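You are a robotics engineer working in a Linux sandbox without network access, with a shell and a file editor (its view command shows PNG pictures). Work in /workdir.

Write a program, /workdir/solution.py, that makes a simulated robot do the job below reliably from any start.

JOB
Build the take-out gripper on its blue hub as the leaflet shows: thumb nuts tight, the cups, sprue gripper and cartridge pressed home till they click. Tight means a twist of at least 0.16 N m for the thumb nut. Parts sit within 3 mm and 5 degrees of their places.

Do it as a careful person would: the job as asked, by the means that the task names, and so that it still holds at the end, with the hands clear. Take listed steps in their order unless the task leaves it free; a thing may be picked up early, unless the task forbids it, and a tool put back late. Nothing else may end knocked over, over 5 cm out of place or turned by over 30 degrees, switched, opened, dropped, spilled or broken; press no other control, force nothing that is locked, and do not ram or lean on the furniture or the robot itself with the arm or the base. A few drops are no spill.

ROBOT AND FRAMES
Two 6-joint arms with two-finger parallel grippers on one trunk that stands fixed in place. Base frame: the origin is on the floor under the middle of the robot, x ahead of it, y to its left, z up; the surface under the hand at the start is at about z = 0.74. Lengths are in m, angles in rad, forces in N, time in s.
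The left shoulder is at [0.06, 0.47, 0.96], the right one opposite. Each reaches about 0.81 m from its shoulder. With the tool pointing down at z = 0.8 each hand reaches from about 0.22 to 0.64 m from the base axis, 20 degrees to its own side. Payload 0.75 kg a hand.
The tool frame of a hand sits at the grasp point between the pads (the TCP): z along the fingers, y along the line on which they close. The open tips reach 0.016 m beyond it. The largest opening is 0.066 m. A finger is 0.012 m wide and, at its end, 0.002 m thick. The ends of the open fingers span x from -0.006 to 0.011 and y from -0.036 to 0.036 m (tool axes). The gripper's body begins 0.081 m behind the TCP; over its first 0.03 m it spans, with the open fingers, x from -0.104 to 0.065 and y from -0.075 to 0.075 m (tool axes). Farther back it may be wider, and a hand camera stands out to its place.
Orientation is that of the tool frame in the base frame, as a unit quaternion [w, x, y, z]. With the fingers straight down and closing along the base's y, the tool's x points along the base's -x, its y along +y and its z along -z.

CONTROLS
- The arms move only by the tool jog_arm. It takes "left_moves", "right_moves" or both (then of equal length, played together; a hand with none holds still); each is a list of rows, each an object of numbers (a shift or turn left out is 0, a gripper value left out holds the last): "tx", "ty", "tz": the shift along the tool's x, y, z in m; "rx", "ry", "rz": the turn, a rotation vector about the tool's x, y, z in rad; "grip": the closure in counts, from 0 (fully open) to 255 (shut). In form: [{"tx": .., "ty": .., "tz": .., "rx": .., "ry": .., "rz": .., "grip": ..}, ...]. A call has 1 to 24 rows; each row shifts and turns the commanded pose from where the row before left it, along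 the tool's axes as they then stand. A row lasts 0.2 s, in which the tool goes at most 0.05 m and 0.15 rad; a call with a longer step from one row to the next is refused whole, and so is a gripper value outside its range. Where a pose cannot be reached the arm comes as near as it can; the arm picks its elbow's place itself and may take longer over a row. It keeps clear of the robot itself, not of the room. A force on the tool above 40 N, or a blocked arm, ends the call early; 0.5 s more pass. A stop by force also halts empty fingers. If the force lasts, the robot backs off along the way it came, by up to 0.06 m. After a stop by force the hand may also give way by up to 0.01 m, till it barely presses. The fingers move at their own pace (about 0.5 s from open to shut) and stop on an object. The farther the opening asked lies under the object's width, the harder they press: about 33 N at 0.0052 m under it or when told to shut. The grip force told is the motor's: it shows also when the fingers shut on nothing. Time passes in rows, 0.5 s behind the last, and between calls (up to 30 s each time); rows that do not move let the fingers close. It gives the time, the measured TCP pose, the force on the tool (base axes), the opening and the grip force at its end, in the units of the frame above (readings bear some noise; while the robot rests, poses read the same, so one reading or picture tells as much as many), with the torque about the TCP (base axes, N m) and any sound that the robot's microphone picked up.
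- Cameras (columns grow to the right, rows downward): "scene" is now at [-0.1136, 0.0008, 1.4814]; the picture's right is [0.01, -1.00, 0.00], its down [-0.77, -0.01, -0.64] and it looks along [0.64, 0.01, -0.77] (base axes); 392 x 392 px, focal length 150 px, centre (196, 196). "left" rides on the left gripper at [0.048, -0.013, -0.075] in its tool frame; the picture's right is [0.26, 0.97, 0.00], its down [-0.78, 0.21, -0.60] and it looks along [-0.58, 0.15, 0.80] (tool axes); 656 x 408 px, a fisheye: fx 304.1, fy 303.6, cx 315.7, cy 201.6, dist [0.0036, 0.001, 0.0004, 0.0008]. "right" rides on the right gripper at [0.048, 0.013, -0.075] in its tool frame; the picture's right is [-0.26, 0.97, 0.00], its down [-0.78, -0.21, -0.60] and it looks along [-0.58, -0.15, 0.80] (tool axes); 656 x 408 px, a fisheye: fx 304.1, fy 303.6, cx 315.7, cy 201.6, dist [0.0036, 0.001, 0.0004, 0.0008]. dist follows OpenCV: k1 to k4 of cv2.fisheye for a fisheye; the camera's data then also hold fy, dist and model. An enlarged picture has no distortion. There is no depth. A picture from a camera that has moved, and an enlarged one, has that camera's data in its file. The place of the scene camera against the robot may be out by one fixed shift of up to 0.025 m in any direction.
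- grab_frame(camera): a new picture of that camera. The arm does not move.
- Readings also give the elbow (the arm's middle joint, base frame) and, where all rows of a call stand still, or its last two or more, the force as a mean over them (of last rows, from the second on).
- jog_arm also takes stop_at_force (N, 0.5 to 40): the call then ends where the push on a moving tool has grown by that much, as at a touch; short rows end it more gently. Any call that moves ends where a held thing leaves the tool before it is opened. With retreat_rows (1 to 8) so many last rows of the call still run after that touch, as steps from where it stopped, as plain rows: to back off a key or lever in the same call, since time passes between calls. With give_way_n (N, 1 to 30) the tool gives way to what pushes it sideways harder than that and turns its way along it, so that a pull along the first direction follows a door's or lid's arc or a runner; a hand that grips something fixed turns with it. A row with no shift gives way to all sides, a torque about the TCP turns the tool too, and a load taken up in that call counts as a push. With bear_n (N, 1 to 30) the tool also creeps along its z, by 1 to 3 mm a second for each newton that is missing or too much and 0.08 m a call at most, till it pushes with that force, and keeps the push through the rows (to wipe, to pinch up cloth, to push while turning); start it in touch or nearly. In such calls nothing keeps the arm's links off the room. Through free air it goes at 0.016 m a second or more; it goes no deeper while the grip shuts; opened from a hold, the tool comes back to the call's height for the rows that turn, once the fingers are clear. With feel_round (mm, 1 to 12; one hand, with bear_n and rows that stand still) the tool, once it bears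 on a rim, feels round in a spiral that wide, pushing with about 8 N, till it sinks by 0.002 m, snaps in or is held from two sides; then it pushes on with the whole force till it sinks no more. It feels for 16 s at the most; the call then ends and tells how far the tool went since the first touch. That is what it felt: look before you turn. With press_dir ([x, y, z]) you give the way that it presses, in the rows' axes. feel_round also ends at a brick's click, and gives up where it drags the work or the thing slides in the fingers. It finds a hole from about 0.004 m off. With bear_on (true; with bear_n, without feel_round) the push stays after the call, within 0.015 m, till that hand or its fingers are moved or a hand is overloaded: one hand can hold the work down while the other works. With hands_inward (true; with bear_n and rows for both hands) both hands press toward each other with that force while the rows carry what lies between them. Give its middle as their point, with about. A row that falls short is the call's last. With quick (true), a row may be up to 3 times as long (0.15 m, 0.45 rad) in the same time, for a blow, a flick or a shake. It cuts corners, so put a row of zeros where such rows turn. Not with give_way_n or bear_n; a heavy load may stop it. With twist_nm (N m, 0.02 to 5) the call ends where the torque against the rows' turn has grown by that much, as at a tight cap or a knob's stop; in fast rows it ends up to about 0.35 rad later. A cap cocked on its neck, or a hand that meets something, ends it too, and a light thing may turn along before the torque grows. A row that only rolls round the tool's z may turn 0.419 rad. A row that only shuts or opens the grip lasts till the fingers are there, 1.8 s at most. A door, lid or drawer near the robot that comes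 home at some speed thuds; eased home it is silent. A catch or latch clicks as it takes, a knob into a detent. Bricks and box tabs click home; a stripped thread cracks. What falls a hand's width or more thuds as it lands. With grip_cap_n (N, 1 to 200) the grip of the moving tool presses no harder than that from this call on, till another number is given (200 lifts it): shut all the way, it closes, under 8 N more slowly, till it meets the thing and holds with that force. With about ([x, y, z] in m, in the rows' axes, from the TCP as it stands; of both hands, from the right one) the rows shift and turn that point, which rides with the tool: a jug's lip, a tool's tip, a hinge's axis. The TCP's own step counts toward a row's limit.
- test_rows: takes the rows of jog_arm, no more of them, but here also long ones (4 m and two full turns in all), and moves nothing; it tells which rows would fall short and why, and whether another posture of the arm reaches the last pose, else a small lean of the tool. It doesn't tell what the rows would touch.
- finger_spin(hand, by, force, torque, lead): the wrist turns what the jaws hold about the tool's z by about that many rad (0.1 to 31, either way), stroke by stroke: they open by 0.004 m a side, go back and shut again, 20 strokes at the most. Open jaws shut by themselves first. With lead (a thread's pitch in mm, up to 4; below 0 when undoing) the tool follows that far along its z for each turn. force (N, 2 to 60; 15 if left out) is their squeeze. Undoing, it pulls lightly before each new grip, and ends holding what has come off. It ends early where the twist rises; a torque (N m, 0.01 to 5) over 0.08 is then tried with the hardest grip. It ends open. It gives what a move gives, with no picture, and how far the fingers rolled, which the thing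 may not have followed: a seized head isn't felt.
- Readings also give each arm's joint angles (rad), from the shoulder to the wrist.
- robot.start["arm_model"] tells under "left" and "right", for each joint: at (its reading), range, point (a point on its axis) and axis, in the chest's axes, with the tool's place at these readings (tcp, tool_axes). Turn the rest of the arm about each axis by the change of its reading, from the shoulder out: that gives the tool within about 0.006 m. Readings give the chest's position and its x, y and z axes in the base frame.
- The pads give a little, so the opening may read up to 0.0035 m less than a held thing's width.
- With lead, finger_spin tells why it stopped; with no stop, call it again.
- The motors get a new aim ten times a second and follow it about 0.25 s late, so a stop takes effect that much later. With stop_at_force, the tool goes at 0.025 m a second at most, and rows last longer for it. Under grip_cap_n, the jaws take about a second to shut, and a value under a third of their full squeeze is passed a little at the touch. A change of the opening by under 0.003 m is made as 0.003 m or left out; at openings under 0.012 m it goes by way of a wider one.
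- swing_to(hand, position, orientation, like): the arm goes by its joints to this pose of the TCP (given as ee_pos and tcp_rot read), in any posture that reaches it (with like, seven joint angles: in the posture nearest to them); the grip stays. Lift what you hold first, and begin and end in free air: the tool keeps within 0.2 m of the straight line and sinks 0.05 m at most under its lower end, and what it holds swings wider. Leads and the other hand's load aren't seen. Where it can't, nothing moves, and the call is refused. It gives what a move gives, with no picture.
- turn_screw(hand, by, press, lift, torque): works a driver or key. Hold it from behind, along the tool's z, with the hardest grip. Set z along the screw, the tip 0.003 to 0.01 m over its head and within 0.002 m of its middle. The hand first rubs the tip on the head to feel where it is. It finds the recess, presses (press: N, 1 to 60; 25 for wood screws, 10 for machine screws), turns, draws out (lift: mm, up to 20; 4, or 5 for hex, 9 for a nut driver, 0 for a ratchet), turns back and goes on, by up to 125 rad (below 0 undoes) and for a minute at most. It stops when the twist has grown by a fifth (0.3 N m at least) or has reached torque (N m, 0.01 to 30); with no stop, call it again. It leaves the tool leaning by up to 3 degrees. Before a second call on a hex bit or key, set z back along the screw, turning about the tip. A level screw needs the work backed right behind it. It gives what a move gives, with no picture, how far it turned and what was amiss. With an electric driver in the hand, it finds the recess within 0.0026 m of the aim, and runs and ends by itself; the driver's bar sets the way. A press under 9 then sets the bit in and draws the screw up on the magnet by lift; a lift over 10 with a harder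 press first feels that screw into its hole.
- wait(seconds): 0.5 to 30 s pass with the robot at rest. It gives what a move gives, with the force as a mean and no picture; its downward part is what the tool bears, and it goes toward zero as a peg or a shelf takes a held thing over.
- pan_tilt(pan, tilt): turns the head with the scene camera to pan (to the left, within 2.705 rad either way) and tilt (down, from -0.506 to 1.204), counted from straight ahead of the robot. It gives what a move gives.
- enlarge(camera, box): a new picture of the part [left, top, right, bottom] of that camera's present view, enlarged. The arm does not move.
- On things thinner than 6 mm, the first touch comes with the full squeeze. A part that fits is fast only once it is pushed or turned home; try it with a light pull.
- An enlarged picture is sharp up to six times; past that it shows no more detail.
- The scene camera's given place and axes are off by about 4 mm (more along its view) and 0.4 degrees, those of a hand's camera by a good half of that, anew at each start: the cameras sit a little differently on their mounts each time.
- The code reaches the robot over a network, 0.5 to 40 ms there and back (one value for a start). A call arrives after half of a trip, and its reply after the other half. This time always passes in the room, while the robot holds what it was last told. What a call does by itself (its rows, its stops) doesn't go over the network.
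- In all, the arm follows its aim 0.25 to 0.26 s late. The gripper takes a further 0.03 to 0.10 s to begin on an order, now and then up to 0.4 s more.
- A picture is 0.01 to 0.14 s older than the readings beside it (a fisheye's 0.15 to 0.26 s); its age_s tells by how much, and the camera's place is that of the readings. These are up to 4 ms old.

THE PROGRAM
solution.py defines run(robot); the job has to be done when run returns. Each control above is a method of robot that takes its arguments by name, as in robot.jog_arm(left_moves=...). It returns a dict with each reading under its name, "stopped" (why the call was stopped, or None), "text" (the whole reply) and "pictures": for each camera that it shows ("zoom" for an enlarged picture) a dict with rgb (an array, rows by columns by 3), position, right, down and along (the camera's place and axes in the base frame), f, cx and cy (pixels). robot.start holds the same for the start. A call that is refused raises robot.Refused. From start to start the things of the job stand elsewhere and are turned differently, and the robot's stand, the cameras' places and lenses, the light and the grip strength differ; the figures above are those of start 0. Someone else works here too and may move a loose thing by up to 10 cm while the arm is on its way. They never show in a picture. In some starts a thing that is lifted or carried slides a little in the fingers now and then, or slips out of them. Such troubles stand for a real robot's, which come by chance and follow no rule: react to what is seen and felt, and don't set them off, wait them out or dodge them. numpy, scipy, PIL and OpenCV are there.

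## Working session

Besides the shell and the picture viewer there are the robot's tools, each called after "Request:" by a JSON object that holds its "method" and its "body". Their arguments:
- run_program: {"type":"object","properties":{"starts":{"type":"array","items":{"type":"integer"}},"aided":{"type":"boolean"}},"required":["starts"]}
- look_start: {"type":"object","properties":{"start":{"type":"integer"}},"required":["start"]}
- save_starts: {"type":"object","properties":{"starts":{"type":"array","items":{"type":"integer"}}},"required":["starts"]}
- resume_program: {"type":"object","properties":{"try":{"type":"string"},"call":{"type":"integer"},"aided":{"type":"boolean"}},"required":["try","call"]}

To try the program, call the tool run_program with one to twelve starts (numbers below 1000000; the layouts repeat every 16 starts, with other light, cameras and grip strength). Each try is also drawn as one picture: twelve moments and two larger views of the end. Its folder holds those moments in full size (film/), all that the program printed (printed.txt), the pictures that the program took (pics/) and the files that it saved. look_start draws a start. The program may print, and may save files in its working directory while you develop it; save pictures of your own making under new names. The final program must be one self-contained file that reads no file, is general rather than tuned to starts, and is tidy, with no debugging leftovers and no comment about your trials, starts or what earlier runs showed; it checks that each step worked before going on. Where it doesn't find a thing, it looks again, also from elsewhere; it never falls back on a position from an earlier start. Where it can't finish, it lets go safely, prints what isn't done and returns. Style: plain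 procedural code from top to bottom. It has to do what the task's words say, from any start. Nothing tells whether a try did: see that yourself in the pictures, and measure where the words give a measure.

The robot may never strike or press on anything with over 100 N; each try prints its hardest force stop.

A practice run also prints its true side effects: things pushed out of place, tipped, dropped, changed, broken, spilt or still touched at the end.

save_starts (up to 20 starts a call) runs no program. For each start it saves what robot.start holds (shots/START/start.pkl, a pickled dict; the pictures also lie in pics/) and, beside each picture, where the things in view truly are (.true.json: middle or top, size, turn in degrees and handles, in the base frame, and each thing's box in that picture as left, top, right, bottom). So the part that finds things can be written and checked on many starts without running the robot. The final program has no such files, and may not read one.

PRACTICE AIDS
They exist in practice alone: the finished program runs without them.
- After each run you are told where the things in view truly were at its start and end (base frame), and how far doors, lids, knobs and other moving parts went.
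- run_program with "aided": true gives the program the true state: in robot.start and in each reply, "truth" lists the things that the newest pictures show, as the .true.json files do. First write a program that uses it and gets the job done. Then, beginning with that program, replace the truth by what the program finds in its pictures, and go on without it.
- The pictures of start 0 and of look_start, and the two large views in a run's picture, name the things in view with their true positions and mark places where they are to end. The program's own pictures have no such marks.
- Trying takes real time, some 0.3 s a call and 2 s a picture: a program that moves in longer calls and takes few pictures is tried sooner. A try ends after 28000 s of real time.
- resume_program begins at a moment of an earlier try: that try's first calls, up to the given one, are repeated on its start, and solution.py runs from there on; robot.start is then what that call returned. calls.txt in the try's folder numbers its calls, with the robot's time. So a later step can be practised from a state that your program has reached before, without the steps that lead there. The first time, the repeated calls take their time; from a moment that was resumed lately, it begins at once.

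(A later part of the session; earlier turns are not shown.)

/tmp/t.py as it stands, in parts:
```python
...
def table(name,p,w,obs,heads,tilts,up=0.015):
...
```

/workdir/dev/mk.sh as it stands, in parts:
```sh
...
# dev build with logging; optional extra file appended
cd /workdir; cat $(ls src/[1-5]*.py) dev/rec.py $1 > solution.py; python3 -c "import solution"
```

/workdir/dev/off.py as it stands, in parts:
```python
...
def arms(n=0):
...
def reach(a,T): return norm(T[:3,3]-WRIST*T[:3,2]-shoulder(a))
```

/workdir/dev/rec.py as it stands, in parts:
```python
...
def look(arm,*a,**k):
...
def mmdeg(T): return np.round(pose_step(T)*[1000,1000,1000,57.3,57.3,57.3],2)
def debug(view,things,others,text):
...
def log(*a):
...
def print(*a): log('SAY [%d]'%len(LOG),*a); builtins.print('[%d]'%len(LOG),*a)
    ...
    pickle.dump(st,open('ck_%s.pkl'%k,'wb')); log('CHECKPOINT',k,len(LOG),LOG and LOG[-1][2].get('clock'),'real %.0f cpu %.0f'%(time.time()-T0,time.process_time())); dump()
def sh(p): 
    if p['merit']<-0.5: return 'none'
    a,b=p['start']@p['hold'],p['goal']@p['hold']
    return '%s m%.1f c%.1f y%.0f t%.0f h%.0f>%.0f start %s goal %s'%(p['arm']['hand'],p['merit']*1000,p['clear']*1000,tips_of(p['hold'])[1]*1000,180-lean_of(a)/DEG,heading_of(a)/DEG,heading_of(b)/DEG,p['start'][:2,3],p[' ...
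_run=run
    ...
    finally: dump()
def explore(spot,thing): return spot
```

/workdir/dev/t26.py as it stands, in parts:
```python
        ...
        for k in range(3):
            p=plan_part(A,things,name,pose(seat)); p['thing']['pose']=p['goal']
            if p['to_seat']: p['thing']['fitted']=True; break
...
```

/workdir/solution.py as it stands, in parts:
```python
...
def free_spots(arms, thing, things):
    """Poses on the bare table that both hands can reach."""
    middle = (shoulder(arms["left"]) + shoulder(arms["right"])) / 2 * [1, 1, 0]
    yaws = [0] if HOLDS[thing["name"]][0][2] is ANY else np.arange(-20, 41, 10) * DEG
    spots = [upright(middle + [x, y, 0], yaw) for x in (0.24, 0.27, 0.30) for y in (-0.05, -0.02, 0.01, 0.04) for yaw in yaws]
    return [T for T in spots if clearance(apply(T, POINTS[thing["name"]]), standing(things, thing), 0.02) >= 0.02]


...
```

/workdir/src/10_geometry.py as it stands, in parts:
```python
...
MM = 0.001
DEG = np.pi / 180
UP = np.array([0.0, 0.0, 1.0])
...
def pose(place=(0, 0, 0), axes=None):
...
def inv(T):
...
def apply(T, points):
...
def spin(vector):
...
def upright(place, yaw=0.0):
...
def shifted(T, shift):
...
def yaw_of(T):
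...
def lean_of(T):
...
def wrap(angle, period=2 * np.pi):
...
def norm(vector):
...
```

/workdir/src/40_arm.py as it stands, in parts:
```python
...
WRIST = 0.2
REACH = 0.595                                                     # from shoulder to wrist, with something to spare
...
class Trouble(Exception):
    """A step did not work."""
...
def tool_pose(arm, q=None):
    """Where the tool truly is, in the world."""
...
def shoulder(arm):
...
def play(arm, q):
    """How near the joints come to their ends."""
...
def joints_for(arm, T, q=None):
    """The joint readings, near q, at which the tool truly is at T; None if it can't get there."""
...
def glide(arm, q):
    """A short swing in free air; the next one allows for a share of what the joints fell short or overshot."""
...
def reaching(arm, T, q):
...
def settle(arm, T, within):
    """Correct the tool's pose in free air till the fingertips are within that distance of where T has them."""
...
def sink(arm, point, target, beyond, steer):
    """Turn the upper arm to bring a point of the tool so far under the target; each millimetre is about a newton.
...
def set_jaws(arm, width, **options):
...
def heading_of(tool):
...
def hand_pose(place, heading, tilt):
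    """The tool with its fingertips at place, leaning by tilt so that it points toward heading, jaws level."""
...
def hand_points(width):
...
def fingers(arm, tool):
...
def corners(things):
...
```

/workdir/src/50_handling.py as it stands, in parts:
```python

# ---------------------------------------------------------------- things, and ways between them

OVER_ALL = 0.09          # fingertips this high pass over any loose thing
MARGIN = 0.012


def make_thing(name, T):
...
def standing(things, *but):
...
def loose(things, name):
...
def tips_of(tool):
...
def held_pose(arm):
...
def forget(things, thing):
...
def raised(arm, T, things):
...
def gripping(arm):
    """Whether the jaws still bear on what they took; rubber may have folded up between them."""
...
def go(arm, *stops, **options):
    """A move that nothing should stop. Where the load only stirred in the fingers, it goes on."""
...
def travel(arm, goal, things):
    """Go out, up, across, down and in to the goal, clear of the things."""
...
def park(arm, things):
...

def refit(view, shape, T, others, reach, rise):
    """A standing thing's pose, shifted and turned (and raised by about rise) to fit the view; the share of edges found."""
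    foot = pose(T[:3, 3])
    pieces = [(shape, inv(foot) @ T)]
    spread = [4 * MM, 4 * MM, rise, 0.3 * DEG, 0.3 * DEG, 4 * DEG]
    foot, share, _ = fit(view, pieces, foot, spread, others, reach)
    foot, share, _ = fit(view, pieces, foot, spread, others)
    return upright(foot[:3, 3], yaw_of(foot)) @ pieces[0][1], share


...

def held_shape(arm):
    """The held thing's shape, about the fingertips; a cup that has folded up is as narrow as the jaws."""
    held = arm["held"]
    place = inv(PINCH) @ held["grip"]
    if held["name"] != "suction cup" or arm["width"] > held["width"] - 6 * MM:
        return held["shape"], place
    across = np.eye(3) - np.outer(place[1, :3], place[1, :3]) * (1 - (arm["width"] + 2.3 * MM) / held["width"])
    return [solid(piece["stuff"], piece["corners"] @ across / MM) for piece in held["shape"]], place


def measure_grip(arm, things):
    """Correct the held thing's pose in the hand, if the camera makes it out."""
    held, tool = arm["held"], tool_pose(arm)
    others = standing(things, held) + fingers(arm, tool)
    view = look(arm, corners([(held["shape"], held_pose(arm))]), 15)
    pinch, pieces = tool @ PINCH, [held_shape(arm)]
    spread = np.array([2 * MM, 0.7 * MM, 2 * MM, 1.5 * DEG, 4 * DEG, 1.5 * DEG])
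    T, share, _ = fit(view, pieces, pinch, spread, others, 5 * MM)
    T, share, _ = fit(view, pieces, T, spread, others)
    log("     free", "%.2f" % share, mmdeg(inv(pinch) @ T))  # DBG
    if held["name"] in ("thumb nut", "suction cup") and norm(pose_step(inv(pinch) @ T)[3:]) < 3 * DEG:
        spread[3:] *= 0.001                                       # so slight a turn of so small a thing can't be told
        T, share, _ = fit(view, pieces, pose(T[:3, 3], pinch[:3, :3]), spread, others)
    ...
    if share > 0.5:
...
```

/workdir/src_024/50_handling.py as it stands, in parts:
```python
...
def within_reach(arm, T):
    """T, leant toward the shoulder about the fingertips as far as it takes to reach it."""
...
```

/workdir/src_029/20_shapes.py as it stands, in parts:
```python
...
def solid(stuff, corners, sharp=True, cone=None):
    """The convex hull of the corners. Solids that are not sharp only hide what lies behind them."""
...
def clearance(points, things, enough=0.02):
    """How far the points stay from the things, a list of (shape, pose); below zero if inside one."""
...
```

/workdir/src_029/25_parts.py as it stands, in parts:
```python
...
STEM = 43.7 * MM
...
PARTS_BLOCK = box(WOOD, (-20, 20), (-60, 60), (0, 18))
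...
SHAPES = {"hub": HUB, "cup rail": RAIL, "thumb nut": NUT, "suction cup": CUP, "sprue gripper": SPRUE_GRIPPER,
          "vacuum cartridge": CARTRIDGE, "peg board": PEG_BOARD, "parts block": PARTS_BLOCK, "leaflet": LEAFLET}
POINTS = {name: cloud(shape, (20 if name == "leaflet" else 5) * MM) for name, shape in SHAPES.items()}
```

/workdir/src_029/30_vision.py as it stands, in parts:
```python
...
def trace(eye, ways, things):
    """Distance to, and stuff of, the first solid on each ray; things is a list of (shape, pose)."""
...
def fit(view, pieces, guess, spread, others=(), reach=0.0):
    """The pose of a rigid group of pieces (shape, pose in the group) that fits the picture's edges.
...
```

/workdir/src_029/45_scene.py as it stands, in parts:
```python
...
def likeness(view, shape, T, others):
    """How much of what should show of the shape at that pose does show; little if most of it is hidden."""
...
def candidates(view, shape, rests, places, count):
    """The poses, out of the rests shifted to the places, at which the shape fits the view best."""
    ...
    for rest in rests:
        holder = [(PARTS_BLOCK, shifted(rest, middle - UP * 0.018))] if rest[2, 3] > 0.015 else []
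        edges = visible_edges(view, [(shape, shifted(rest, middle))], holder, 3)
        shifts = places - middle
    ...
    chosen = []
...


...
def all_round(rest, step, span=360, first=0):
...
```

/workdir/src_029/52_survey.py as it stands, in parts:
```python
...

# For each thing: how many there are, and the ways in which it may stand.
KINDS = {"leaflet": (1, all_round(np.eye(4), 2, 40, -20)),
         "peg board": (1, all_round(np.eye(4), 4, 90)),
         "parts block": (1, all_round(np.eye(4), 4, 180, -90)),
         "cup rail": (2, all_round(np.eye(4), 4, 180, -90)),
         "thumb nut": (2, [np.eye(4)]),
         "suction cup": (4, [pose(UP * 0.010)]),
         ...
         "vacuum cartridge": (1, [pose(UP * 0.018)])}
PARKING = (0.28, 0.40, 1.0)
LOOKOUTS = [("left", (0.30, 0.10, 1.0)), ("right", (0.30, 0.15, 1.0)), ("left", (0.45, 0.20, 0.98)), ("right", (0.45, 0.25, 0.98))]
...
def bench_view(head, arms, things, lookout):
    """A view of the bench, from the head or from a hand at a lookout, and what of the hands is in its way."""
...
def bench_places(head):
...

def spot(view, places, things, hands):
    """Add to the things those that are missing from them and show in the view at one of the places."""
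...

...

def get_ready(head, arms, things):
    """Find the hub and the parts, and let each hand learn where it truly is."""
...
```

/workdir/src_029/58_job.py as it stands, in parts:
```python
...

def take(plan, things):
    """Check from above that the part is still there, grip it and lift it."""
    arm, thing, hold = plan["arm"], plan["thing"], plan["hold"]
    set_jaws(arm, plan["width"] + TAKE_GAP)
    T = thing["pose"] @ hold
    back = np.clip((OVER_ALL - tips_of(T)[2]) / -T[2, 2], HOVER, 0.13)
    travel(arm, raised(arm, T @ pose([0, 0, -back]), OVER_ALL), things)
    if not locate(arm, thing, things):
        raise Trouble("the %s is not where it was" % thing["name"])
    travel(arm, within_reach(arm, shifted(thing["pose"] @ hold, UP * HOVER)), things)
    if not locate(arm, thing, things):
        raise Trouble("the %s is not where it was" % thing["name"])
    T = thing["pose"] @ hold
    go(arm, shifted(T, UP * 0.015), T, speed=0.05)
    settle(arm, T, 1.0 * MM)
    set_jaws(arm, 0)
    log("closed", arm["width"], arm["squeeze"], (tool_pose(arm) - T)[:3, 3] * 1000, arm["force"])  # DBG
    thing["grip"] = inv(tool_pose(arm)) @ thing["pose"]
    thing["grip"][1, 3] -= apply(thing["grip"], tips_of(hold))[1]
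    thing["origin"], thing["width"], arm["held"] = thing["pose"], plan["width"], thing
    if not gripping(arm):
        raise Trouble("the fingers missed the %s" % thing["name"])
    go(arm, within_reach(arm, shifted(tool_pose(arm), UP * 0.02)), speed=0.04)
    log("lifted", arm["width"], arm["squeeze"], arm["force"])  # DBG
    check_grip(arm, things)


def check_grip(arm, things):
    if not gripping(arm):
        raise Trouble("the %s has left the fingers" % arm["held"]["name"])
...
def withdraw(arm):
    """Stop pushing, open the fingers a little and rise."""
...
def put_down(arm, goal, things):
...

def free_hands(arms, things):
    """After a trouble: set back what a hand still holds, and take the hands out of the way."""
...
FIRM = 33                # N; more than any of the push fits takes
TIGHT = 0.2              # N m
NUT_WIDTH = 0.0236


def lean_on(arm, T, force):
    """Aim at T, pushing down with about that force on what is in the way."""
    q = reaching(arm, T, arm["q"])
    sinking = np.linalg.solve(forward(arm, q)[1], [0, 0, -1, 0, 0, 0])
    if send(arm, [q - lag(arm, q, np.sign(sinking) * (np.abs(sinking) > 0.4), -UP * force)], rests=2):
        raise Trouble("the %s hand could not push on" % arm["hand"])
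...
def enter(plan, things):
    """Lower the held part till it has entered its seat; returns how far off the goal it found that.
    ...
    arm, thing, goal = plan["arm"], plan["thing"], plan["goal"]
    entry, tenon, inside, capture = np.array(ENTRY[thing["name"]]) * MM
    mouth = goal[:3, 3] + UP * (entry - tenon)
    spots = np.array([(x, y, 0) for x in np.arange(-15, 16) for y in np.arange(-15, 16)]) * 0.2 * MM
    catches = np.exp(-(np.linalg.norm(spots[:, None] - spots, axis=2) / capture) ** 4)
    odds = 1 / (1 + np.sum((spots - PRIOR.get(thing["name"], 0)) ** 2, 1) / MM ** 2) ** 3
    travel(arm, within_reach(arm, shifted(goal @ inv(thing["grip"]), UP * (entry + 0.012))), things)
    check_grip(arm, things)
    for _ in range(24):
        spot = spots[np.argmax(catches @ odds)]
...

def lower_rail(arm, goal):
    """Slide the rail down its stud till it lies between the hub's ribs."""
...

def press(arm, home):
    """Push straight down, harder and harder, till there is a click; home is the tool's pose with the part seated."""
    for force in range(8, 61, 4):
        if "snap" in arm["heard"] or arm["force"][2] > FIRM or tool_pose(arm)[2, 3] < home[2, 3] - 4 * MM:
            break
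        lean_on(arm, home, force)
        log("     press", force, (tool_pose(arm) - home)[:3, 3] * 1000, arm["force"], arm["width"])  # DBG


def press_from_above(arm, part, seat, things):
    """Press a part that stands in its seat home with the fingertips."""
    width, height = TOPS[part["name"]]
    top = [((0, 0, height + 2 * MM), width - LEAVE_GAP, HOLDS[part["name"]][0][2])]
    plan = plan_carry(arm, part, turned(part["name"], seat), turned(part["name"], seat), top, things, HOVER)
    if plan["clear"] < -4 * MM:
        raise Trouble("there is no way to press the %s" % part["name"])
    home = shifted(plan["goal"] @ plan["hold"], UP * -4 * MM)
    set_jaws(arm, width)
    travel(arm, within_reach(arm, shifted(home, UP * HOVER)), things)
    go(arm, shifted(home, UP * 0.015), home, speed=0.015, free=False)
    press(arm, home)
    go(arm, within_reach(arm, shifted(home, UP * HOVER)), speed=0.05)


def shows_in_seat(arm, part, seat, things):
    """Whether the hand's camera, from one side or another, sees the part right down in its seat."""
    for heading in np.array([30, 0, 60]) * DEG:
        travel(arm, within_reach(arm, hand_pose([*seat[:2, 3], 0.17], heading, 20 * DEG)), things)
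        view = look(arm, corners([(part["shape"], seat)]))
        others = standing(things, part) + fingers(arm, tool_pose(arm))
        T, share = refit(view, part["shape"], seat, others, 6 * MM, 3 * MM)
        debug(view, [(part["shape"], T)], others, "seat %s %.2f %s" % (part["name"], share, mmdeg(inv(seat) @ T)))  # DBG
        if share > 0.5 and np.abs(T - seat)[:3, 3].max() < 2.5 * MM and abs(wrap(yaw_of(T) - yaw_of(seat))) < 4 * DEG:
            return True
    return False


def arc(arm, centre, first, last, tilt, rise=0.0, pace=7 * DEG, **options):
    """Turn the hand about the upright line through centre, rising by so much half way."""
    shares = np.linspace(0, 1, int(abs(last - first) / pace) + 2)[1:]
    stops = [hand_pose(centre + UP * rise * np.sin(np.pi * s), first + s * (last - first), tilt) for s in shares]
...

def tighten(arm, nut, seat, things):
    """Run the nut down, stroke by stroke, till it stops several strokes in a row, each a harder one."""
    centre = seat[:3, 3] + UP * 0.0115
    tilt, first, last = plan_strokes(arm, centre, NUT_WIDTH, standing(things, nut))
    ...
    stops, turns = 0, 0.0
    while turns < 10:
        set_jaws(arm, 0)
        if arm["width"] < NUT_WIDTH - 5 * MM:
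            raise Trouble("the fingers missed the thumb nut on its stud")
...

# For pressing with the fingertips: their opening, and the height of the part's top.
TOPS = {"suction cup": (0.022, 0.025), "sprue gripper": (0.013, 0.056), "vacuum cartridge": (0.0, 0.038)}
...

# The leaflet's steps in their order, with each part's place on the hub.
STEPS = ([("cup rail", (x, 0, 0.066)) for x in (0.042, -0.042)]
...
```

```bash
cd /workdir && cat > dev/ed.py <<'E'
def sub(f,a,b,n=1):
    s=open(f).read(); assert s.count(a)>=1,(f,a); assert n!=1 or s.count(a)==1,(f,a,s.count(a)); open(f,'w').write(s.replace(a,b))
def cut(f,a,b,new):
    s=open(f).read(); i=s.index(a); j=s.index(b,i) if b else len(s); open(f,'w').write(s[:i]+new+s[j:])
E
cat > src/55_plan.py <<'E'


# ---------------------------------------------------------------- choosing how to hold a part

def holds(point, width, tilts, headings=(0,), deeper=0):
    """Poses of the tool on a part with a point of it between the fingertips, and its width there; in mm and degrees."""
    return [(hand_pose(np.array(point) * MM, heading * DEG, tilt * DEG) @ pose(UP * deeper * MM), width * MM)
            for tilt in tilts for heading in headings]


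def either_way(least, most):
    return [side * tilt for tilt in range(least, most + 1, 6) for side in (1, -1)]


STEEP = range(0, 56, 3)
HOLDS = {"cup rail": holds((0, 0, 12.5), 20, STEEP, [90]),
         "thumb nut": holds((0, 0, 9.5), 23.6, STEEP),
         "suction cup": holds((0, 0, 17), 30, STEEP),
         "sprue gripper": holds((0, 0, 46), 20, STEEP),
         "vacuum cartridge": holds((0, 0, 32), 16, STEEP)}
STEM_HOLDS = holds((0, STEM / MM, 50), 15, STEEP, range(-180, 180, 10))
RIGHTING_HOLDS = {"cup rail": holds((0, STEM / MM, 53.4), 15, either_way(36, 108), deeper=3),
                  "thumb nut": holds((0, 0, 10), 23.6, either_way(18, 150), deeper=3),
                  "suction cup": holds((0, 0, 24), 30, either_way(30, 108), deeper=4)
                  + holds((0, 0, 5), 16, either_way(96, 150), deeper=3),
                  "sprue gripper": holds((0, 0, 24), 31.5, either_way(36, 108), deeper=2)
                  + holds((0, 0, 24), 18.7, either_way(36, 108), [90], deeper=2),
                  "vacuum cartridge": holds((0, 0, 26), 16, either_way(36, 108), deeper=3)}
TAKE_GAP = 0.012
LEAVE_GAP = 0.006
HOVER = 0.025
ROOMY = 8 * MM
POOR = -6 * MM


def slant_cost(T):
    return 4 * MM * (np.pi - lean_of(T))


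def merit(arm, T, width, obstacles, rise):
    """How good a pose is to work in: its clearance, less something for slant and twist. -1 if it is out of reach."""
    to_wrist = T[:3, 3] + UP * rise - WRIST * T[:3, 2] - shoulder(arm)
    aside = abs(wrap(heading_of(T) - np.arctan2(to_wrist[1], to_wrist[0])))
    likely = norm(to_wrist) < REACH and aside < 95 * DEG and T[2, 2] < -0.5 and abs(T[2, 1]) < 0.4
    q = joints_for(arm, T) if likely else None
    if q is None or q[4] < 0.4 or play(arm, q) < 0.08:
        return -1.0
    points = apply(T, hand_points(width))
    clear = min(points[:, 2].min() + 4 * MM, clearance(np.r_[points, points + UP * rise], obstacles, ROOMY))
    return clear - slant_cost(T) - (abs(q[3]) + 0.5 * aside + 10 * max(0, 0.6 - q[4])) * MM


def best_pose(arm, poses, hold, width, obstacles, rise):
    merits = [merit(arm, T @ hold, width, obstacles, rise) for T in poses]
    return max(merits + [-1.0]), poses[int(np.argmax(merits))] if poses else None


def together(first, second):
    return 0.7 * min(first, second) + 0.3 * max(first, second) if min(first, second) > POOR else -1.0


def plan_carry(arm, thing, starts, goals, ways, things, rise=HOVER):
    """The best of the ways to hold the thing at one of the starts, and at one of the goals or rise above it."""
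    obstacles, best = standing(things, thing), {"merit": -1.0}
    for hold, width in ways if starts and goals else []:
        at_best = ROOMY - min(slant_cost(T @ hold) for T in starts)
        if together(at_best, ROOMY - min(slant_cost(T @ hold) for T in goals)) <= best["merit"]:
            continue
        leaving, goal = best_pose(arm, goals, hold, width + LEAVE_GAP, obstacles, rise)
        if together(at_best, leaving) <= best["merit"]:
            continue
        taking, start = best_pose(arm, starts, hold, width + TAKE_GAP, obstacles, HOVER)
        if together(taking, leaving) > best["merit"]:
            best = {"merit": together(taking, leaving), "arm": arm, "thing": thing, "start": start, "goal": goal,
                    "hold": hold, "width": width}
    return best


def turned(name, T):
    """The poses that are as good as T for a part of that name."""
    step = 10 if name in ROUND and abs(T[2, 2]) > 0.95 else 180
    return [T @ upright((0, 0, 0), turn * DEG) for turn in range(0, 360, step)]


def nearest_rest(name, T):
    return min(RESTS[name], key=lambda rest: norm(np.abs(rest[2, :2]) - np.abs(T[2, :2])) + abs(rest[2, 2] - T[2, 2]))


def free_spots(arms, thing, rest, things):
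    """Poses of the thing, resting like that, on bare table that both hands can reach."""
    middle = (shoulder(arms["left"]) + shoulder(arms["right"])) / 2 * [1, 1, 0]
    points, others = POINTS[thing["name"]], standing(things, thing)
    for ahead in ((0.25, 0.29), (0.21, 0.33)):
        spots = [shifted(T, middle + [x, y, 0]) for x in ahead for y in (-0.05, 0, 0.04) for T in all_round(rest, 20)]
        spots = [T for T in spots if clearance(apply(T, points), others, 0.02) >= 0.02]
        if len(spots) > 12:
            break
    return spots


def plan_part(arms, things, parts, seat):
    """The next carry for one of the parts: to the seat, or onto the table as a step toward that."""
    options = []
    for thing in parts:
        name, starts = thing["name"], turned(thing["name"], thing["pose"])
        rest, fallen = nearest_rest(name, thing["pose"]), lean_of(thing["pose"]) > FALLEN
        if fallen:
            better = RESTS[name][1 if rest[2, 2] < -0.5 else 0]
            goals, ways, rise = free_spots(arms, thing, better, things), RIGHTING_HOLDS[name], HOVER
        else:
            goals, ways, rise = turned(name, seat), HOLDS[name], ENTRY[name][0] * MM + 0.010
        direct = max((plan_carry(arms[hand], thing, starts, goals, ways, things, rise)
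                      for hand in ("right", "left")[:1 + int(fallen)]), key=lambda plan: plan["merit"])
        enough = direct["merit"] + (3 if name in ("cup rail", "thumb nut") and not fallen else 9) * MM
        options.append((enough, dict(direct, to_seat=not fallen)))
        spots = free_spots(arms, thing, rest, things) if enough < ROOMY else []
        second = plan_carry(arms["right"], thing, spots, goals, ways, things, rise)
        for arm in arms.values() if second["merit"] > enough else []:
            extra = STEM_HOLDS if name == "cup rail" and not fallen else []
            first = plan_carry(arm, thing, starts, turned(name, second["start"]), ways + extra, things)
            options.append((together(first["merit"], second["merit"]), dict(first, to_seat=False)))
    plan = max(options, key=lambda option: option[0])[1]
    log("plan", name, [(round(float(v) * 1000, 1), p["to_seat"]) for v, p in options], sh(plan))  # DBG
    if plan["merit"] < POOR:
        raise Trouble("there is no way to take a %s" % name)
    return plan


def plan_strokes(arm, place, width, obstacles):
    """The tilt and the two headings between which the hand can turn a nut at that place the farthest."""
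    best, headings = (-1.0, 0.0, 0.0, 0.0), np.arange(-50, 136, 5) * DEG
    for tilt in np.arange(0, 31, 1.5) * DEG:
        merits = np.array([merit(arm, hand_pose(place, heading, tilt), width, obstacles, 0) for heading in headings])
        for first in range(len(headings)):
            for last in range(first + 3, min(first + 19, len(headings))):
                value = (last - first) * 0.25 * MM + min(merits[first:last + 1].min() + 4 * MM * tilt, 3 * MM) * 1.5
                best = max(best, (value - 4 * MM * tilt, tilt, headings[last], headings[first]))
    return best[1:]
E
python3 - <<'E'
exec(open('/workdir/dev/ed.py').read())
f='src/45_scene.py'
sub(f,'''        holder = [(PARTS_BLOCK, shifted(rest, middle - UP * 0.018))] if rest[2, 3] > 0.015 else []
''','''        holder = [(PARTS_BLOCK, shifted(rest, middle - UP * 0.018))] if rest[2, 3] > 0.015 and rest[2, 2] > 0.9 else []
''')
f='src/50_handling.py'
sub(f,'''MARGIN = 0.012
''','''MARGIN = 0.012
FALLEN = 25 * DEG        # a part that leans more than this has to be stood up first
''')
cut(f,'def refit','def held_shape','''def refit(view, shape, T, others, reach, rise, lean=0.0):
    """A resting thing's pose, shifted and turned to fit the view, and the share of its edges that were found.

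    rise and lean tell by about how much it may be higher or lower, and tipped."""
    foot = pose(T[:3, 3])
    pieces = [(shape, inv(foot) @ T)]
    spread = [4 * MM, 4 * MM, rise, lean + 0.3 * DEG, lean + 0.3 * DEG, 4 * DEG]
    foot, share, _ = fit(view, pieces, foot, spread, others, reach)
    foot, share, _ = fit(view, pieces, foot, spread, others)
    return (foot if lean else upright(foot[:3, 3], yaw_of(foot))) @ pieces[0][1], share


def locate(arm, thing, things):
    """Correct a resting thing's pose from a picture of the hand's camera."""
    view = look(arm, corners(standing([thing])))
    others = standing(things, thing) + fingers(arm, tool_pose(arm))
    lean = 5 * DEG if lean_of(thing["pose"]) > FALLEN else 0.0
    T, share = refit(view, thing["shape"], thing["pose"], others, 8 * MM, 1 * MM, lean)
    debug(view, [(thing["shape"], T)], others, "locate %s %.2f %s" % (thing["name"], share, mmdeg(inv(thing["pose"]) @ T)))  # DBG
    if share < 0.5:
        forget(things, thing)
        raise Trouble("the %s is not where it was" % thing["name"])
    thing["pose"] = T


''')
f='src/52_survey.py'
sub(f,'''# For each thing: how many there are, and the ways in which it may stand.
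''','''def resting(name, turn):
    """The pose of a part that rests on the table, tipped by a rotation vector in degrees."""
    T = pose(axes=spin(np.array(turn) * DEG))
    return shifted(T, -UP * corners([(SHAPES[name], T)])[:, 2].min())


# For each thing: how many there are, and the ways in which it is laid out for the job.
''')
sub(f,'''PARKING =''','''# How the parts may come to rest: upright, on the side, and otherwise.
RESTS = {name: [resting(name, turn) for turn in [(0, 0, 0)] + turns] for name, turns in {
    "cup rail": [(0, 90, 0)], "thumb nut": [(0, 90, 0), (0, 49, 0), (0, 180, 0)], "suction cup": [(0, 76, 0), (0, 180, 0)],
    "sprue gripper": [(0, 90, 0), (90, 0, 0)], "vacuum cartridge": [(0, 92, 0)]}.items()}
ROUND = ("thumb nut", "suction cup", "vacuum cartridge")
PARKING =''')
cut(f,'def spot','def get_ready','''def supported(view, shape, T, things):
    """The poses along the line of sight, T on the table among them, at which the shape would lie on something."""
    middle, poses = corners([(shape, T)]).mean(0), [T]
    sight = view["T"][:3, 3] - middle
    for height in (0.010, 0.018, 0.066, 0.086):
        shift = sight / sight[2] * height
        if abs(1 - trace((middle + shift) * [1, 1, 0] + UP, -UP[None], standing(things))[0][0] - height) < 0.005:
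            poses.append(shifted(T, shift))
    return poses


def is_apart(shape, T, things):
    return clearance(apply(T, [solid["middle"] for solid in shape if solid["low"][2] >= 0]), standing(things)) > 0


def rate(view, shape, guesses, things, hands):
    """Those of the guesses that stand apart from the things, fitted to the view, each with its likeness."""
    others = standing(things) + hands
    poses = [refit(view, shape, T, others, 4 * MM, 0.01 * MM)[0] for T in guesses if likeness(view, shape, T, others) > 0.35]
    return [(likeness(view, shape, T, others), T) for T in poses if is_apart(shape, T, things)]


def spot(view, places, things, hands, wanted):
    """Add to the things those that are missing from them and show in the view; a wanted part may have fallen."""
    for name, (count, rests) in KINDS.items():
        shape, missing = SHAPES[name], count - sum(thing["name"] == name for thing in things)
        rated = rate(view, shape, candidates(view, shape, rests, places, 6 + 3 * missing), things, hands) if missing else []
        for rest in RESTS[name] if name == wanted and sum(score > 0.88 for score, _ in rated) < missing else []:
            step = 360 if name in ROUND and abs(rest[2, 2]) > 0.95 else 4 if name == "cup rail" else 12
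            guesses = candidates(view, shape, all_round(rest, step), places, 6 + count)
            guesses = [T for guess in guesses for T in supported(view, shape, guess, things)]
            rated += [(score - 0.05, T) for score, T in rate(view, shape, guesses, things, hands)]
        for score, T in sorted(rated, key=lambda pair: -pair[0]):
            if score > 0.62 and missing and is_apart(shape, T, things):
                log("  found", name, "%.2f" % score, mmdeg(T))  # DBG
                things.append(make_thing(name, T))
                missing -= 1


def survey(head, arms, things, wanted, first=0):
    """Bring the things up to date, and look from elsewhere too till a loose part of the wanted name is among them."""
    lookouts = [None] + LOOKOUTS
    for number in range(first, first + len(lookouts)):
        lookout = lookouts[number % len(lookouts)]
        view, hands = bench_view(head, arms, things, lookout)
        for thing in [thing for thing in things if lookout is None and not thing["entered"]]:
            others = standing(things, thing) + hands
            thing["pose"] = refit(view, thing["shape"], thing["pose"], others, 4 * MM, 0.01 * MM)[0]
            if likeness(view, thing["shape"], thing["pose"], others) < 0.8:
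                log("  lost", thing["name"], "%.2f" % likeness(view, thing["shape"], thing["pose"], others), mmdeg(thing["pose"]))  # DBG
                forget(things, thing)
        spot(view, bench_places(head), things, hands, wanted)
        debug(view, standing(things), hands, "survey %d" % len(things))  # DBG
        if loose(things, wanted):
            return
    raise Trouble("no loose %s was found" % wanted)


''')
f='src/58_job.py'
cut(f,'def take','def check_grip','''def take(plan, things):
    """Check from above that the part is still there, grip it and lift it."""
    arm, thing, hold, opening = plan["arm"], plan["thing"], plan["hold"], plan["width"] + TAKE_GAP
    thing["pose"] = plan["start"]
    set_jaws(arm, opening)
    T = thing["pose"] @ hold
    back = np.clip((OVER_ALL - tips_of(T)[2]) / -T[2, 2], HOVER, 0.13)
    travel(arm, raised(arm, T @ pose([0, 0, -back]), things), things)
    locate(arm, thing, things)
    if merit(arm, thing["pose"] @ hold, opening, standing(things, thing), 0) < POOR:
        raise Trouble("the %s has to be taken another way" % thing["name"])
    travel(arm, within_reach(arm, shifted(thing["pose"] @ hold, UP * HOVER)), things)
    locate(arm, thing, things)
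    T = thing["pose"] @ hold
    go(arm, shifted(T, UP * 0.015), T, speed=0.05)
    settle(arm, T, 1.2 * MM)
    set_jaws(arm, 0)
    log("closed", arm["width"], arm["squeeze"], (tool_pose(arm) - T)[:3, 3] * 1000, arm["force"])  # DBG
    thing["grip"] = inv(tool_pose(arm)) @ thing["pose"]
    thing["grip"][1, 3] -= apply(thing["grip"], tips_of(hold))[1]
    thing["entered"], thing["width"], arm["held"] = False, plan["width"], thing
    if not gripping(arm):
        raise Trouble("the fingers missed the %s" % thing["name"])
    go(arm, within_reach(arm, shifted(tool_pose(arm), UP * (0.02 if thing["pose"][2, 3] > 0.005 else 0.012))), speed=0.04)
    log("lifted", arm["width"], arm["squeeze"], arm["force"])  # DBG
    check_grip(arm, things)


''')
sub(f,'''    measure_grip(arm, things)
    T = goal @ inv''','''    check_grip(arm, things)
    T = goal @ inv''')
cut(f,'def free_hands','# ------','''def set_aside(arms, arm, things):
    """Put what the hand holds down on a free spot of the table."""
    thing = arm["held"]
    spots = free_spots(arms, thing, nearest_rest(thing["name"], held_pose(arm)), things)
    spots = [T for spot in spots for T in turned(thing["name"], spot)[::9 if thing["name"] in ROUND else 1]]
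    value, goal = best_pose(arm, spots, inv(thing["grip"]), thing["width"] + LEAVE_GAP, standing(things, thing), HOVER)
    if value < POOR:
        raise Trouble("there is no free spot for the %s" % thing["name"])
    put_down(arm, goal, things)


def free_hands(arms, things):
    """After a trouble: set down what a hand still holds, and take the hands out of the way."""
    for arm in arms.values():
        for _ in range(2):
            try:
                if gripping(arm) and not arm["held"]["entered"]:
                    set_aside(arms, arm, things)
            except (Trouble, arm["robot"].Refused) as trouble:
                print("While setting it down: %s." % trouble)
        if arm["held"] is not None or arm["squeeze"] > 5:
            withdraw(arm)
        park(arm, things)


''')
cut(f,'    for _ in range(24):','def lower_rail','''    for _ in range(20):
        spot = spots[np.argmax(catches @ odds)]
        glide(arm, reaching(arm, shifted(goal, spot + UP * (entry + 0.008)) @ inv(thing["grip"]), arm["q"]))
        check_grip(arm, things)
        end, depth = apply(thing["grip"], -UP * tenon), -1.0
        log("  hover", (apply(tool_pose(arm), end) - mouth) * 1000, mmdeg(inv(goal) @ held_pose(arm))[3:])  # DBG
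        for beyond in (-4, 1, 4, 7, 10):
            sink(arm, end, mouth + spot, beyond * MM, depth < -1.5 * MM and beyond < 2)
            landed = apply(tool_pose(arm), end) - mouth
            stalled, depth = beyond > 2 and -landed[2] < min(depth + 0.3 * MM, inside / 2), -landed[2]
            log("     sunk", landed * 1000, arm["force"])  # DBG
            if depth > inside or (stalled and depth > -1.5 * MM):
                break
        log("  tried", thing["name"], spot * 1000, "landed", landed * 1000, depth > inside)  # DBG
        if depth > inside and norm(landed[:2]) < 4 * MM and gripping(arm):
            return landed * [1, 1, 0]
        odds *= 1 - 0.7 * np.exp(-(np.linalg.norm(spots - landed * [1, 1, 0], axis=1) / capture) ** 4)
        sink(arm, end, mouth, -6 * MM, False)
    raise Trouble("the %s would not enter its seat" % thing["name"])


''')
sub(f,'PRIOR.get(thing["name"], 0)','[x, y, 0]')
sub(f,'entry, tenon, inside, capture = np','entry, tenon, inside, capture, x, y = np')
sub(f,'spots = np.array([(x, y, 0) for x in np.arange(-15, 16) for y in np.arange(-15, 16)]) * 0.2 * MM','spots = np.array([(i, j, 0) for i in range(-15, 16) for j in range(-15, 16)]) * 0.2 * MM')
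sub(f,'''NUT_WIDTH = 0.0236
''','''NUT_WIDTH = 0.0236
# For entering a seat, in mm: how far above it a part begins to enter, how far its end lies under its origin, how deep
# it has to go to be surely in, how far off the middle it still slides in, and the x and y of the first try.
ENTRY = {"cup rail": (31.7, 0, 3, 1, 0, 0), "thumb nut": (11.7, 0, 3, 1, 0, 0), "suction cup": (6.8, 0, 3, 1, 0, 0),
         "sprue gripper": (11.5, 11.5, 2.2, 0.5, 0.1, -0.4), "vacuum cartridge": (12, 12, 3, 0.7, 0.6, -0.6)}
# For pressing with the fingertips, in mm: their opening, and the height of the part's top.
TOPS = {"suction cup": (22, 25), "sprue gripper": (13, 56), "vacuum cartridge": (0, 38)}
''')
cut(f,'def press(','def arc','''def press(arm, home):
    """Push straight down, harder and harder, till there is a click; home is the tool's pose with the part seated.

    Returns False if the part stays so high that it can't be in its seat."""
    for force in range(8, 61, 4):
        height = tool_pose(arm)[2, 3] - home[2, 3]
        if "snap" in arm["heard"] or arm["force"][2] > FIRM or height < -4 * MM:
            break
        if force > 20 and height > 3.2 * MM:
            return False
        lean_on(arm, home, force)
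        log("     press", force, (tool_pose(arm) - home)[:3, 3] * 1000, arm["force"], arm["width"])  # DBG
    return True


def press_from_above(arm, part, things):
    """Press a part that stands in its seat home with the fingertips."""
    width, height = TOPS[part["name"]]
    seats = turned(part["name"], part["pose"])
    plan = plan_carry(arm, part, seats, seats, holds((0, 0, height + 2), width - LEAVE_GAP / MM, STEEP), things)
    if plan["merit"] < POOR:
        raise Trouble("there is no way to press the %s" % part["name"])
    home = plan["goal"] @ plan["hold"]
    set_jaws(arm, width * MM)
    travel(arm, within_reach(arm, shifted(home, UP * HOVER)), things)
    go(arm, shifted(home, UP * 0.011), shifted(home, UP * -0.002), speed=0.015, free=False)
    press(arm, home)
    go(arm, within_reach(arm, shifted(home, UP * HOVER)), speed=0.05)


def height_in_seat(arm, part, things):
    """How far over its seat the hand's camera, from one side or another, sees the part."""
    seat = part["pose"]
    for heading in np.array([30, 0, 60]) * DEG:
        travel(arm, raised(arm, hand_pose([*seat[:2, 3], 0.17], heading, 20 * DEG), things), things)
        view = look(arm, corners([(part["shape"], seat)]))
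        others = standing(things, part) + fingers(arm, tool_pose(arm))
        for rise in (0, 0.008, 0.016):
            T, share = refit(view, part["shape"], shifted(seat, UP * rise), others, 6 * MM, 3 * MM)
            debug(view, [(part["shape"], T)], others, "seat %s %.2f %s" % (part["name"], share, mmdeg(inv(seat) @ T)))  # DBG
            if share > 0.5 and norm((T - seat)[:2, 3]) < 3 * MM and abs(wrap(yaw_of(T) - yaw_of(seat))) < 4 * DEG:
                return T[2, 3] - seat[2, 3]
    forget(things, part)
    raise Trouble("the %s does not show in its seat" % part["name"])


''')
sub(f,'''shares = np.linspace(0, 1, int(abs(last - first) / pace) + 2)[1:]''','''shares = np.linspace(0, 1, min(int(abs(last - first) / pace), 20) + 2)[1:]''')
sub(f,'def tighten(arm, nut, seat, things):','def tighten(arm, nut, things):')
sub(f,'centre = seat[:3, 3] + UP * 0.0115','centre = nut["pose"][:3, 3] + UP * 0.011')
sub(f,'''    while turns < 10:
        set_jaws(arm, 0)''','''    while turns < 10:
        settle(arm, start, 2.5 * MM)
        set_jaws(arm, 0)''')
cut(f,'# For pressing with the fingertips: their','# The leaflet','''def seat_part(plan, things):
    """Bring the held part into its seat, press it home if it is a push fit, and let go."""
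    arm, part, goal = plan["arm"], plan["thing"], plan["goal"]
    part["pose"], arm["heard"] = goal, ""
    found = enter(plan, things)
    part["entered"] = True
    if part["name"] == "cup rail":
        lower_rail(arm, goal)
    elif part["name"] in TOPS and not press(arm, shifted(goal, found) @ inv(part["grip"])):
        part["entered"] = False
        raise Trouble("the %s does not go down in its seat" % part["name"])
    withdraw(arm)


def fit_part(head, arms, things, name, seat):
    """Bring a part of that name to its seat and make it fast there, starting afresh after any trouble."""
    arm, troubles = arms["right"], 0
    arm["heard"] = ""
    for _ in range(16):
        try:
            survey(head, arms, things, name, max(troubles - 1, 0))
            there = [part for part in loose(things, name) if norm((part["pose"] - seat)[:3, 3]) < 0.02]
            part = there[0] if there and there[0]["entered"] else None
            if part is None:
                plan = plan_part(arms, things, there or loose(things, name), seat)
                part = plan["thing"]
                take(plan, things)
                if not plan["to_seat"]:
                    put_down(plan["arm"], plan["goal"], things)
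                    troubles = 0
                    continue
                seat_part(plan, things)
            if name == "thumb nut" or (name in TOPS and "snap" not in arm["heard"]):
                height_in_seat(arm, part, things)
                (tighten if name == "thumb nut" else press_from_above)(arm, part, things)
            if name in TOPS and "snap" not in arm["heard"]:
                raise Trouble("the %s did not click" % name)
            if height_in_seat(arm, part, things) > 2.5 * MM:
                part["entered"] = name != "cup rail"
                raise Trouble("the %s is not right down in its seat" % name)
            part["fitted"] = True
            return
        except (Trouble, arm["robot"].Refused) as trouble:
            print("Trying again: %s." % trouble)
            troubles += 1
            free_hands(arms, things)
    raise Trouble("the %s could not be fitted" % name)


''')
f='dev/rec.py'
sub(f,"'%s m%.1f c%.1f y%.0f t%.0f h%.0f>%.0f start %s goal %s'%(p['arm']['hand'],p['merit']*1000,p['clear']*1000,tips_of(p['hold'])[1]*1000,180-lean_of(a)/DEG,","'%s m%.1f y%.0f t%.0f>%.0f h%.0f>%.0f start %s goal %s'%(p['arm']['hand'],p['merit']*1000,tips_of(p['hold'])[1]*1000,tilt_(a),tilt_(b),")
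sub(f,"def sh(p)","def tilt_(T): return (180-lean_of(T)/DEG)*np.sign(-T[2,0]+1e-9)\ndef sh(p)")
sub(f,"def explore(spot,thing): return spot\n","")
E
sed -n '/^def tilt_/,/^_run/p' dev/rec.py | head -n -1 > /tmp/sh.py
python3 - <<'E'
s=open('/workdir/dev/t26.py').read()
i=s.index('def sh'); j=s.index('BASEZ=')
s=s[:i]+open('/tmp/sh.py').read()+s[j:]
s=s.replace("p=plan_part(A,things,name,pose(seat))","p=plan_part(A,things,loose(things,name),pose(seat))")
open('/workdir/dev/t26.py','w').write(s)
E
(python3 dev/t26.py 0 > /tmp/p0.txt 2>&1 &  python3 dev/t26.py 1 > /tmp/p1.txt 2>&1; wait); head -36 /tmp/p0.txt | cut -c1-170; cat /tmp/p0.txt /tmp/p1.txt | grep -E '^[0-9]+\.' | tr '\n' ' '
```

```text
0
plan cup rail [(-997.0, True), (4.1, False), (-1000.0, False), (-997.0, True), (3.9, False), (-1000.0, False)] left m7.9 y44 t0>0 h-35>-40 start [0.03 0.21] goal [-0.17  
plan cup rail [(5.4, True), (-997.0, True), (3.8, False), (-1000.0, False)] right m2.4 y0 t27>27 h90>90 start [-0.17  0.1 ] goal [0.04 0.   0.07]
plan cup rail [(-997.0, True), (6.7, False), (-1000.0, False)] left m7.5 y44 t6>6 h-17>-60 start [0.08 0.2 ] goal [-0.17  0.01  0.  ]
plan cup rail [(9.4, True)] right m6.4 y0 t0>0 h50>90 start [-0.17  0.01] goal [-0.04  0.    0.07]
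plan thumb nut [(3.9, True), (5.9, False), (3.3, False), (2.1, True), (5.9, False), (1.5, False)] left m8.0 y0 t0>0 h-43>-60 start [-0.09  0.21] goal [-0.17  0.1   0.  ]
plan thumb nut [(8.1, True), (2.1, True), (5.8, False), (1.4, False)] right m5.1 y0 t18>18 h60>60 start [-0.17  0.1 ] goal [0.04 0.   0.09]
plan thumb nut [(2.0, True), (7.7, False), (2.2, False)] left m8.0 y0 t0>0 h-44>-60 start [-0.03  0.15] goal [-0.17  0.1   0.  ]
plan thumb nut [(10.5, True)] right m7.5 y0 t0>0 h60>50 start [-0.17  0.1 ] goal [-0.04  0.    0.09]
plan suction cup [(14.3, True), (14.3, True), (14.6, True), (14.5, True)] right m5.6 y0 t27>27 h54>40 start [ 0.06 -0.14] goal [0.04 0.04 0.12]
plan suction cup [(16.1, True), (16.1, True), (16.1, True)] right m7.1 y0 t12>12 h24>40 start [ 0.   -0.21] goal [ 0.04 -0.04  0.12]
plan suction cup [(16.1, True), (16.1, True)] right m7.1 y0 t12>12 h24>50 start [ 0.07 -0.21] goal [-0.04  0.04  0.12]
plan suction cup [(17.0, True)] right m8.0 y0 t0>0 h34>40 start [-0.   -0.15] goal [-0.04 -0.04  0.12]
plan sprue gripper [(12.9, True)] right m3.9 y0 t12>12 h1>-0 start [-0.14 -0.08] goal [0.   0.   0.07]
plan vacuum cartridge [(10.9, True)] right m1.9 y0 t27>27 h91>40 start [-0.14 -0.14] goal [0.09 0.   0.07]
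45.32385540008545
2
plan cup rail [(-997.0, True), (3.9, False), (2.9, False), (-997.0, True), (3.7, False), (-1000.0, False)] left m7.4 y44 t0>0 h-102>-0 start [0.01 0.17] goal [-0.16  0.02
plan cup rail [(5.3, True), (-997.0, True), (3.9, False), (-1000.0, False)] right m2.3 y0 t27>27 h10>90 start [-0.16  0.02] goal [0.04 0.   0.07]
plan cup rail [(-997.0, True), (6.7, False), (-1000.0, False)] left m7.5 y44 t6>6 h-26>-60 start [0.06 0.18] goal [-0.16  0.02  0.  ]
plan cup rail [(9.4, True)] right m6.4 y0 t0>0 h50>90 start [-0.16  0.02] goal [-0.04  0.    0.07]
plan thumb nut [(-997.0, True), (5.8, False), (-1000.0, False), (8.1, True)] right m5.1 y0 t18>18 h60>60 start [-0.17  0.09] goal [0.04 0.   0.09]
plan thumb nut [(-997.0, True), (7.7, False), (-1000.0, False)] left m8.0 y0 t0>0 h-23>-60 start [0.05 0.28] goal [-0.16  0.11  0.  ]
plan thumb nut [(10.5, True)] right m7.5 y0 t0>0 h60>50 start [-0.16  0.11] goal [-0.04  0.    0.09]
plan suction cup [(14.3, True), (14.3, True), (14.5, True), (14.4, True)] right m5.5 y0 t27>27 h51>40 start [ 0.08 -0.21] goal [0.04 0.04 0.12]
plan suction cup [(16.1, True), (16.1, True), (16.1, True)] right m7.1 y0 t12>12 h21>40 start [ 0.01 -0.21] goal [ 0.04 -0.04  0.12]
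plan suction cup [(16.1, True), (16.1, True)] right m7.1 y0 t12>12 h11>50 start [ 0.08 -0.27] goal [-0.04  0.04  0.12]
plan suction cup [(17.0, True)] right m8.0 y0 t0>0 h11>40 start [ 0.02 -0.27] goal [-0.04 -0.04  0.12]
plan sprue gripper [(12.9, True)] right m3.9 y0 t12>12 h13>-0 start [-0.12 -0.13] goal [0.   0.   0.07]
plan vacuum cartridge [(10.8, True)] right m1.8 y0 t27>27 h83>40 start [-0.11 -0.2 ] goal [0.09 0.   0.07]
35.99201774597168
4
plan cup rail [(-997.0, True), (4.1, False), (-1000.0, False), (-997.0, True), (2.9, False), (-1000.0, False)] left m7.9 y44 t0>0 h-45>-50 start [-0.01  0.24] goal [-0.17
plan cup rail [(5.4, True), (-997.0, True), (3.0, False), (-1000.0, False)] right m2.4 y0 t27>27 h90>90 start [-0.17  0.1 ] goal [0.04 0.   0.07]
plan cup rail [(-997.0, True), (5.6, False), (-1000.0, False)] left m5.2 y44 t30>30 h-41>-90 start [0.14 0.12] goal [-0.17  0.01  0.  ]
plan cup rail [(9.4, True)] right m6.4 y0 t0>0 h50>90 start [-0.17  0.01] goal [-0.04  0.    0.07]
45.32385540008545 35.99201774597168 50.82145667076111 41.75099849700928 43.86505675315857 46.95694971084595 36.511937618255615 38.61878418922424 37.955811977386475 30.91067862510681 42.9713020324707 45.12477898597717 37.4356689453125 34.794931411743164 31.48319983482361 23.783122777938843 
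```

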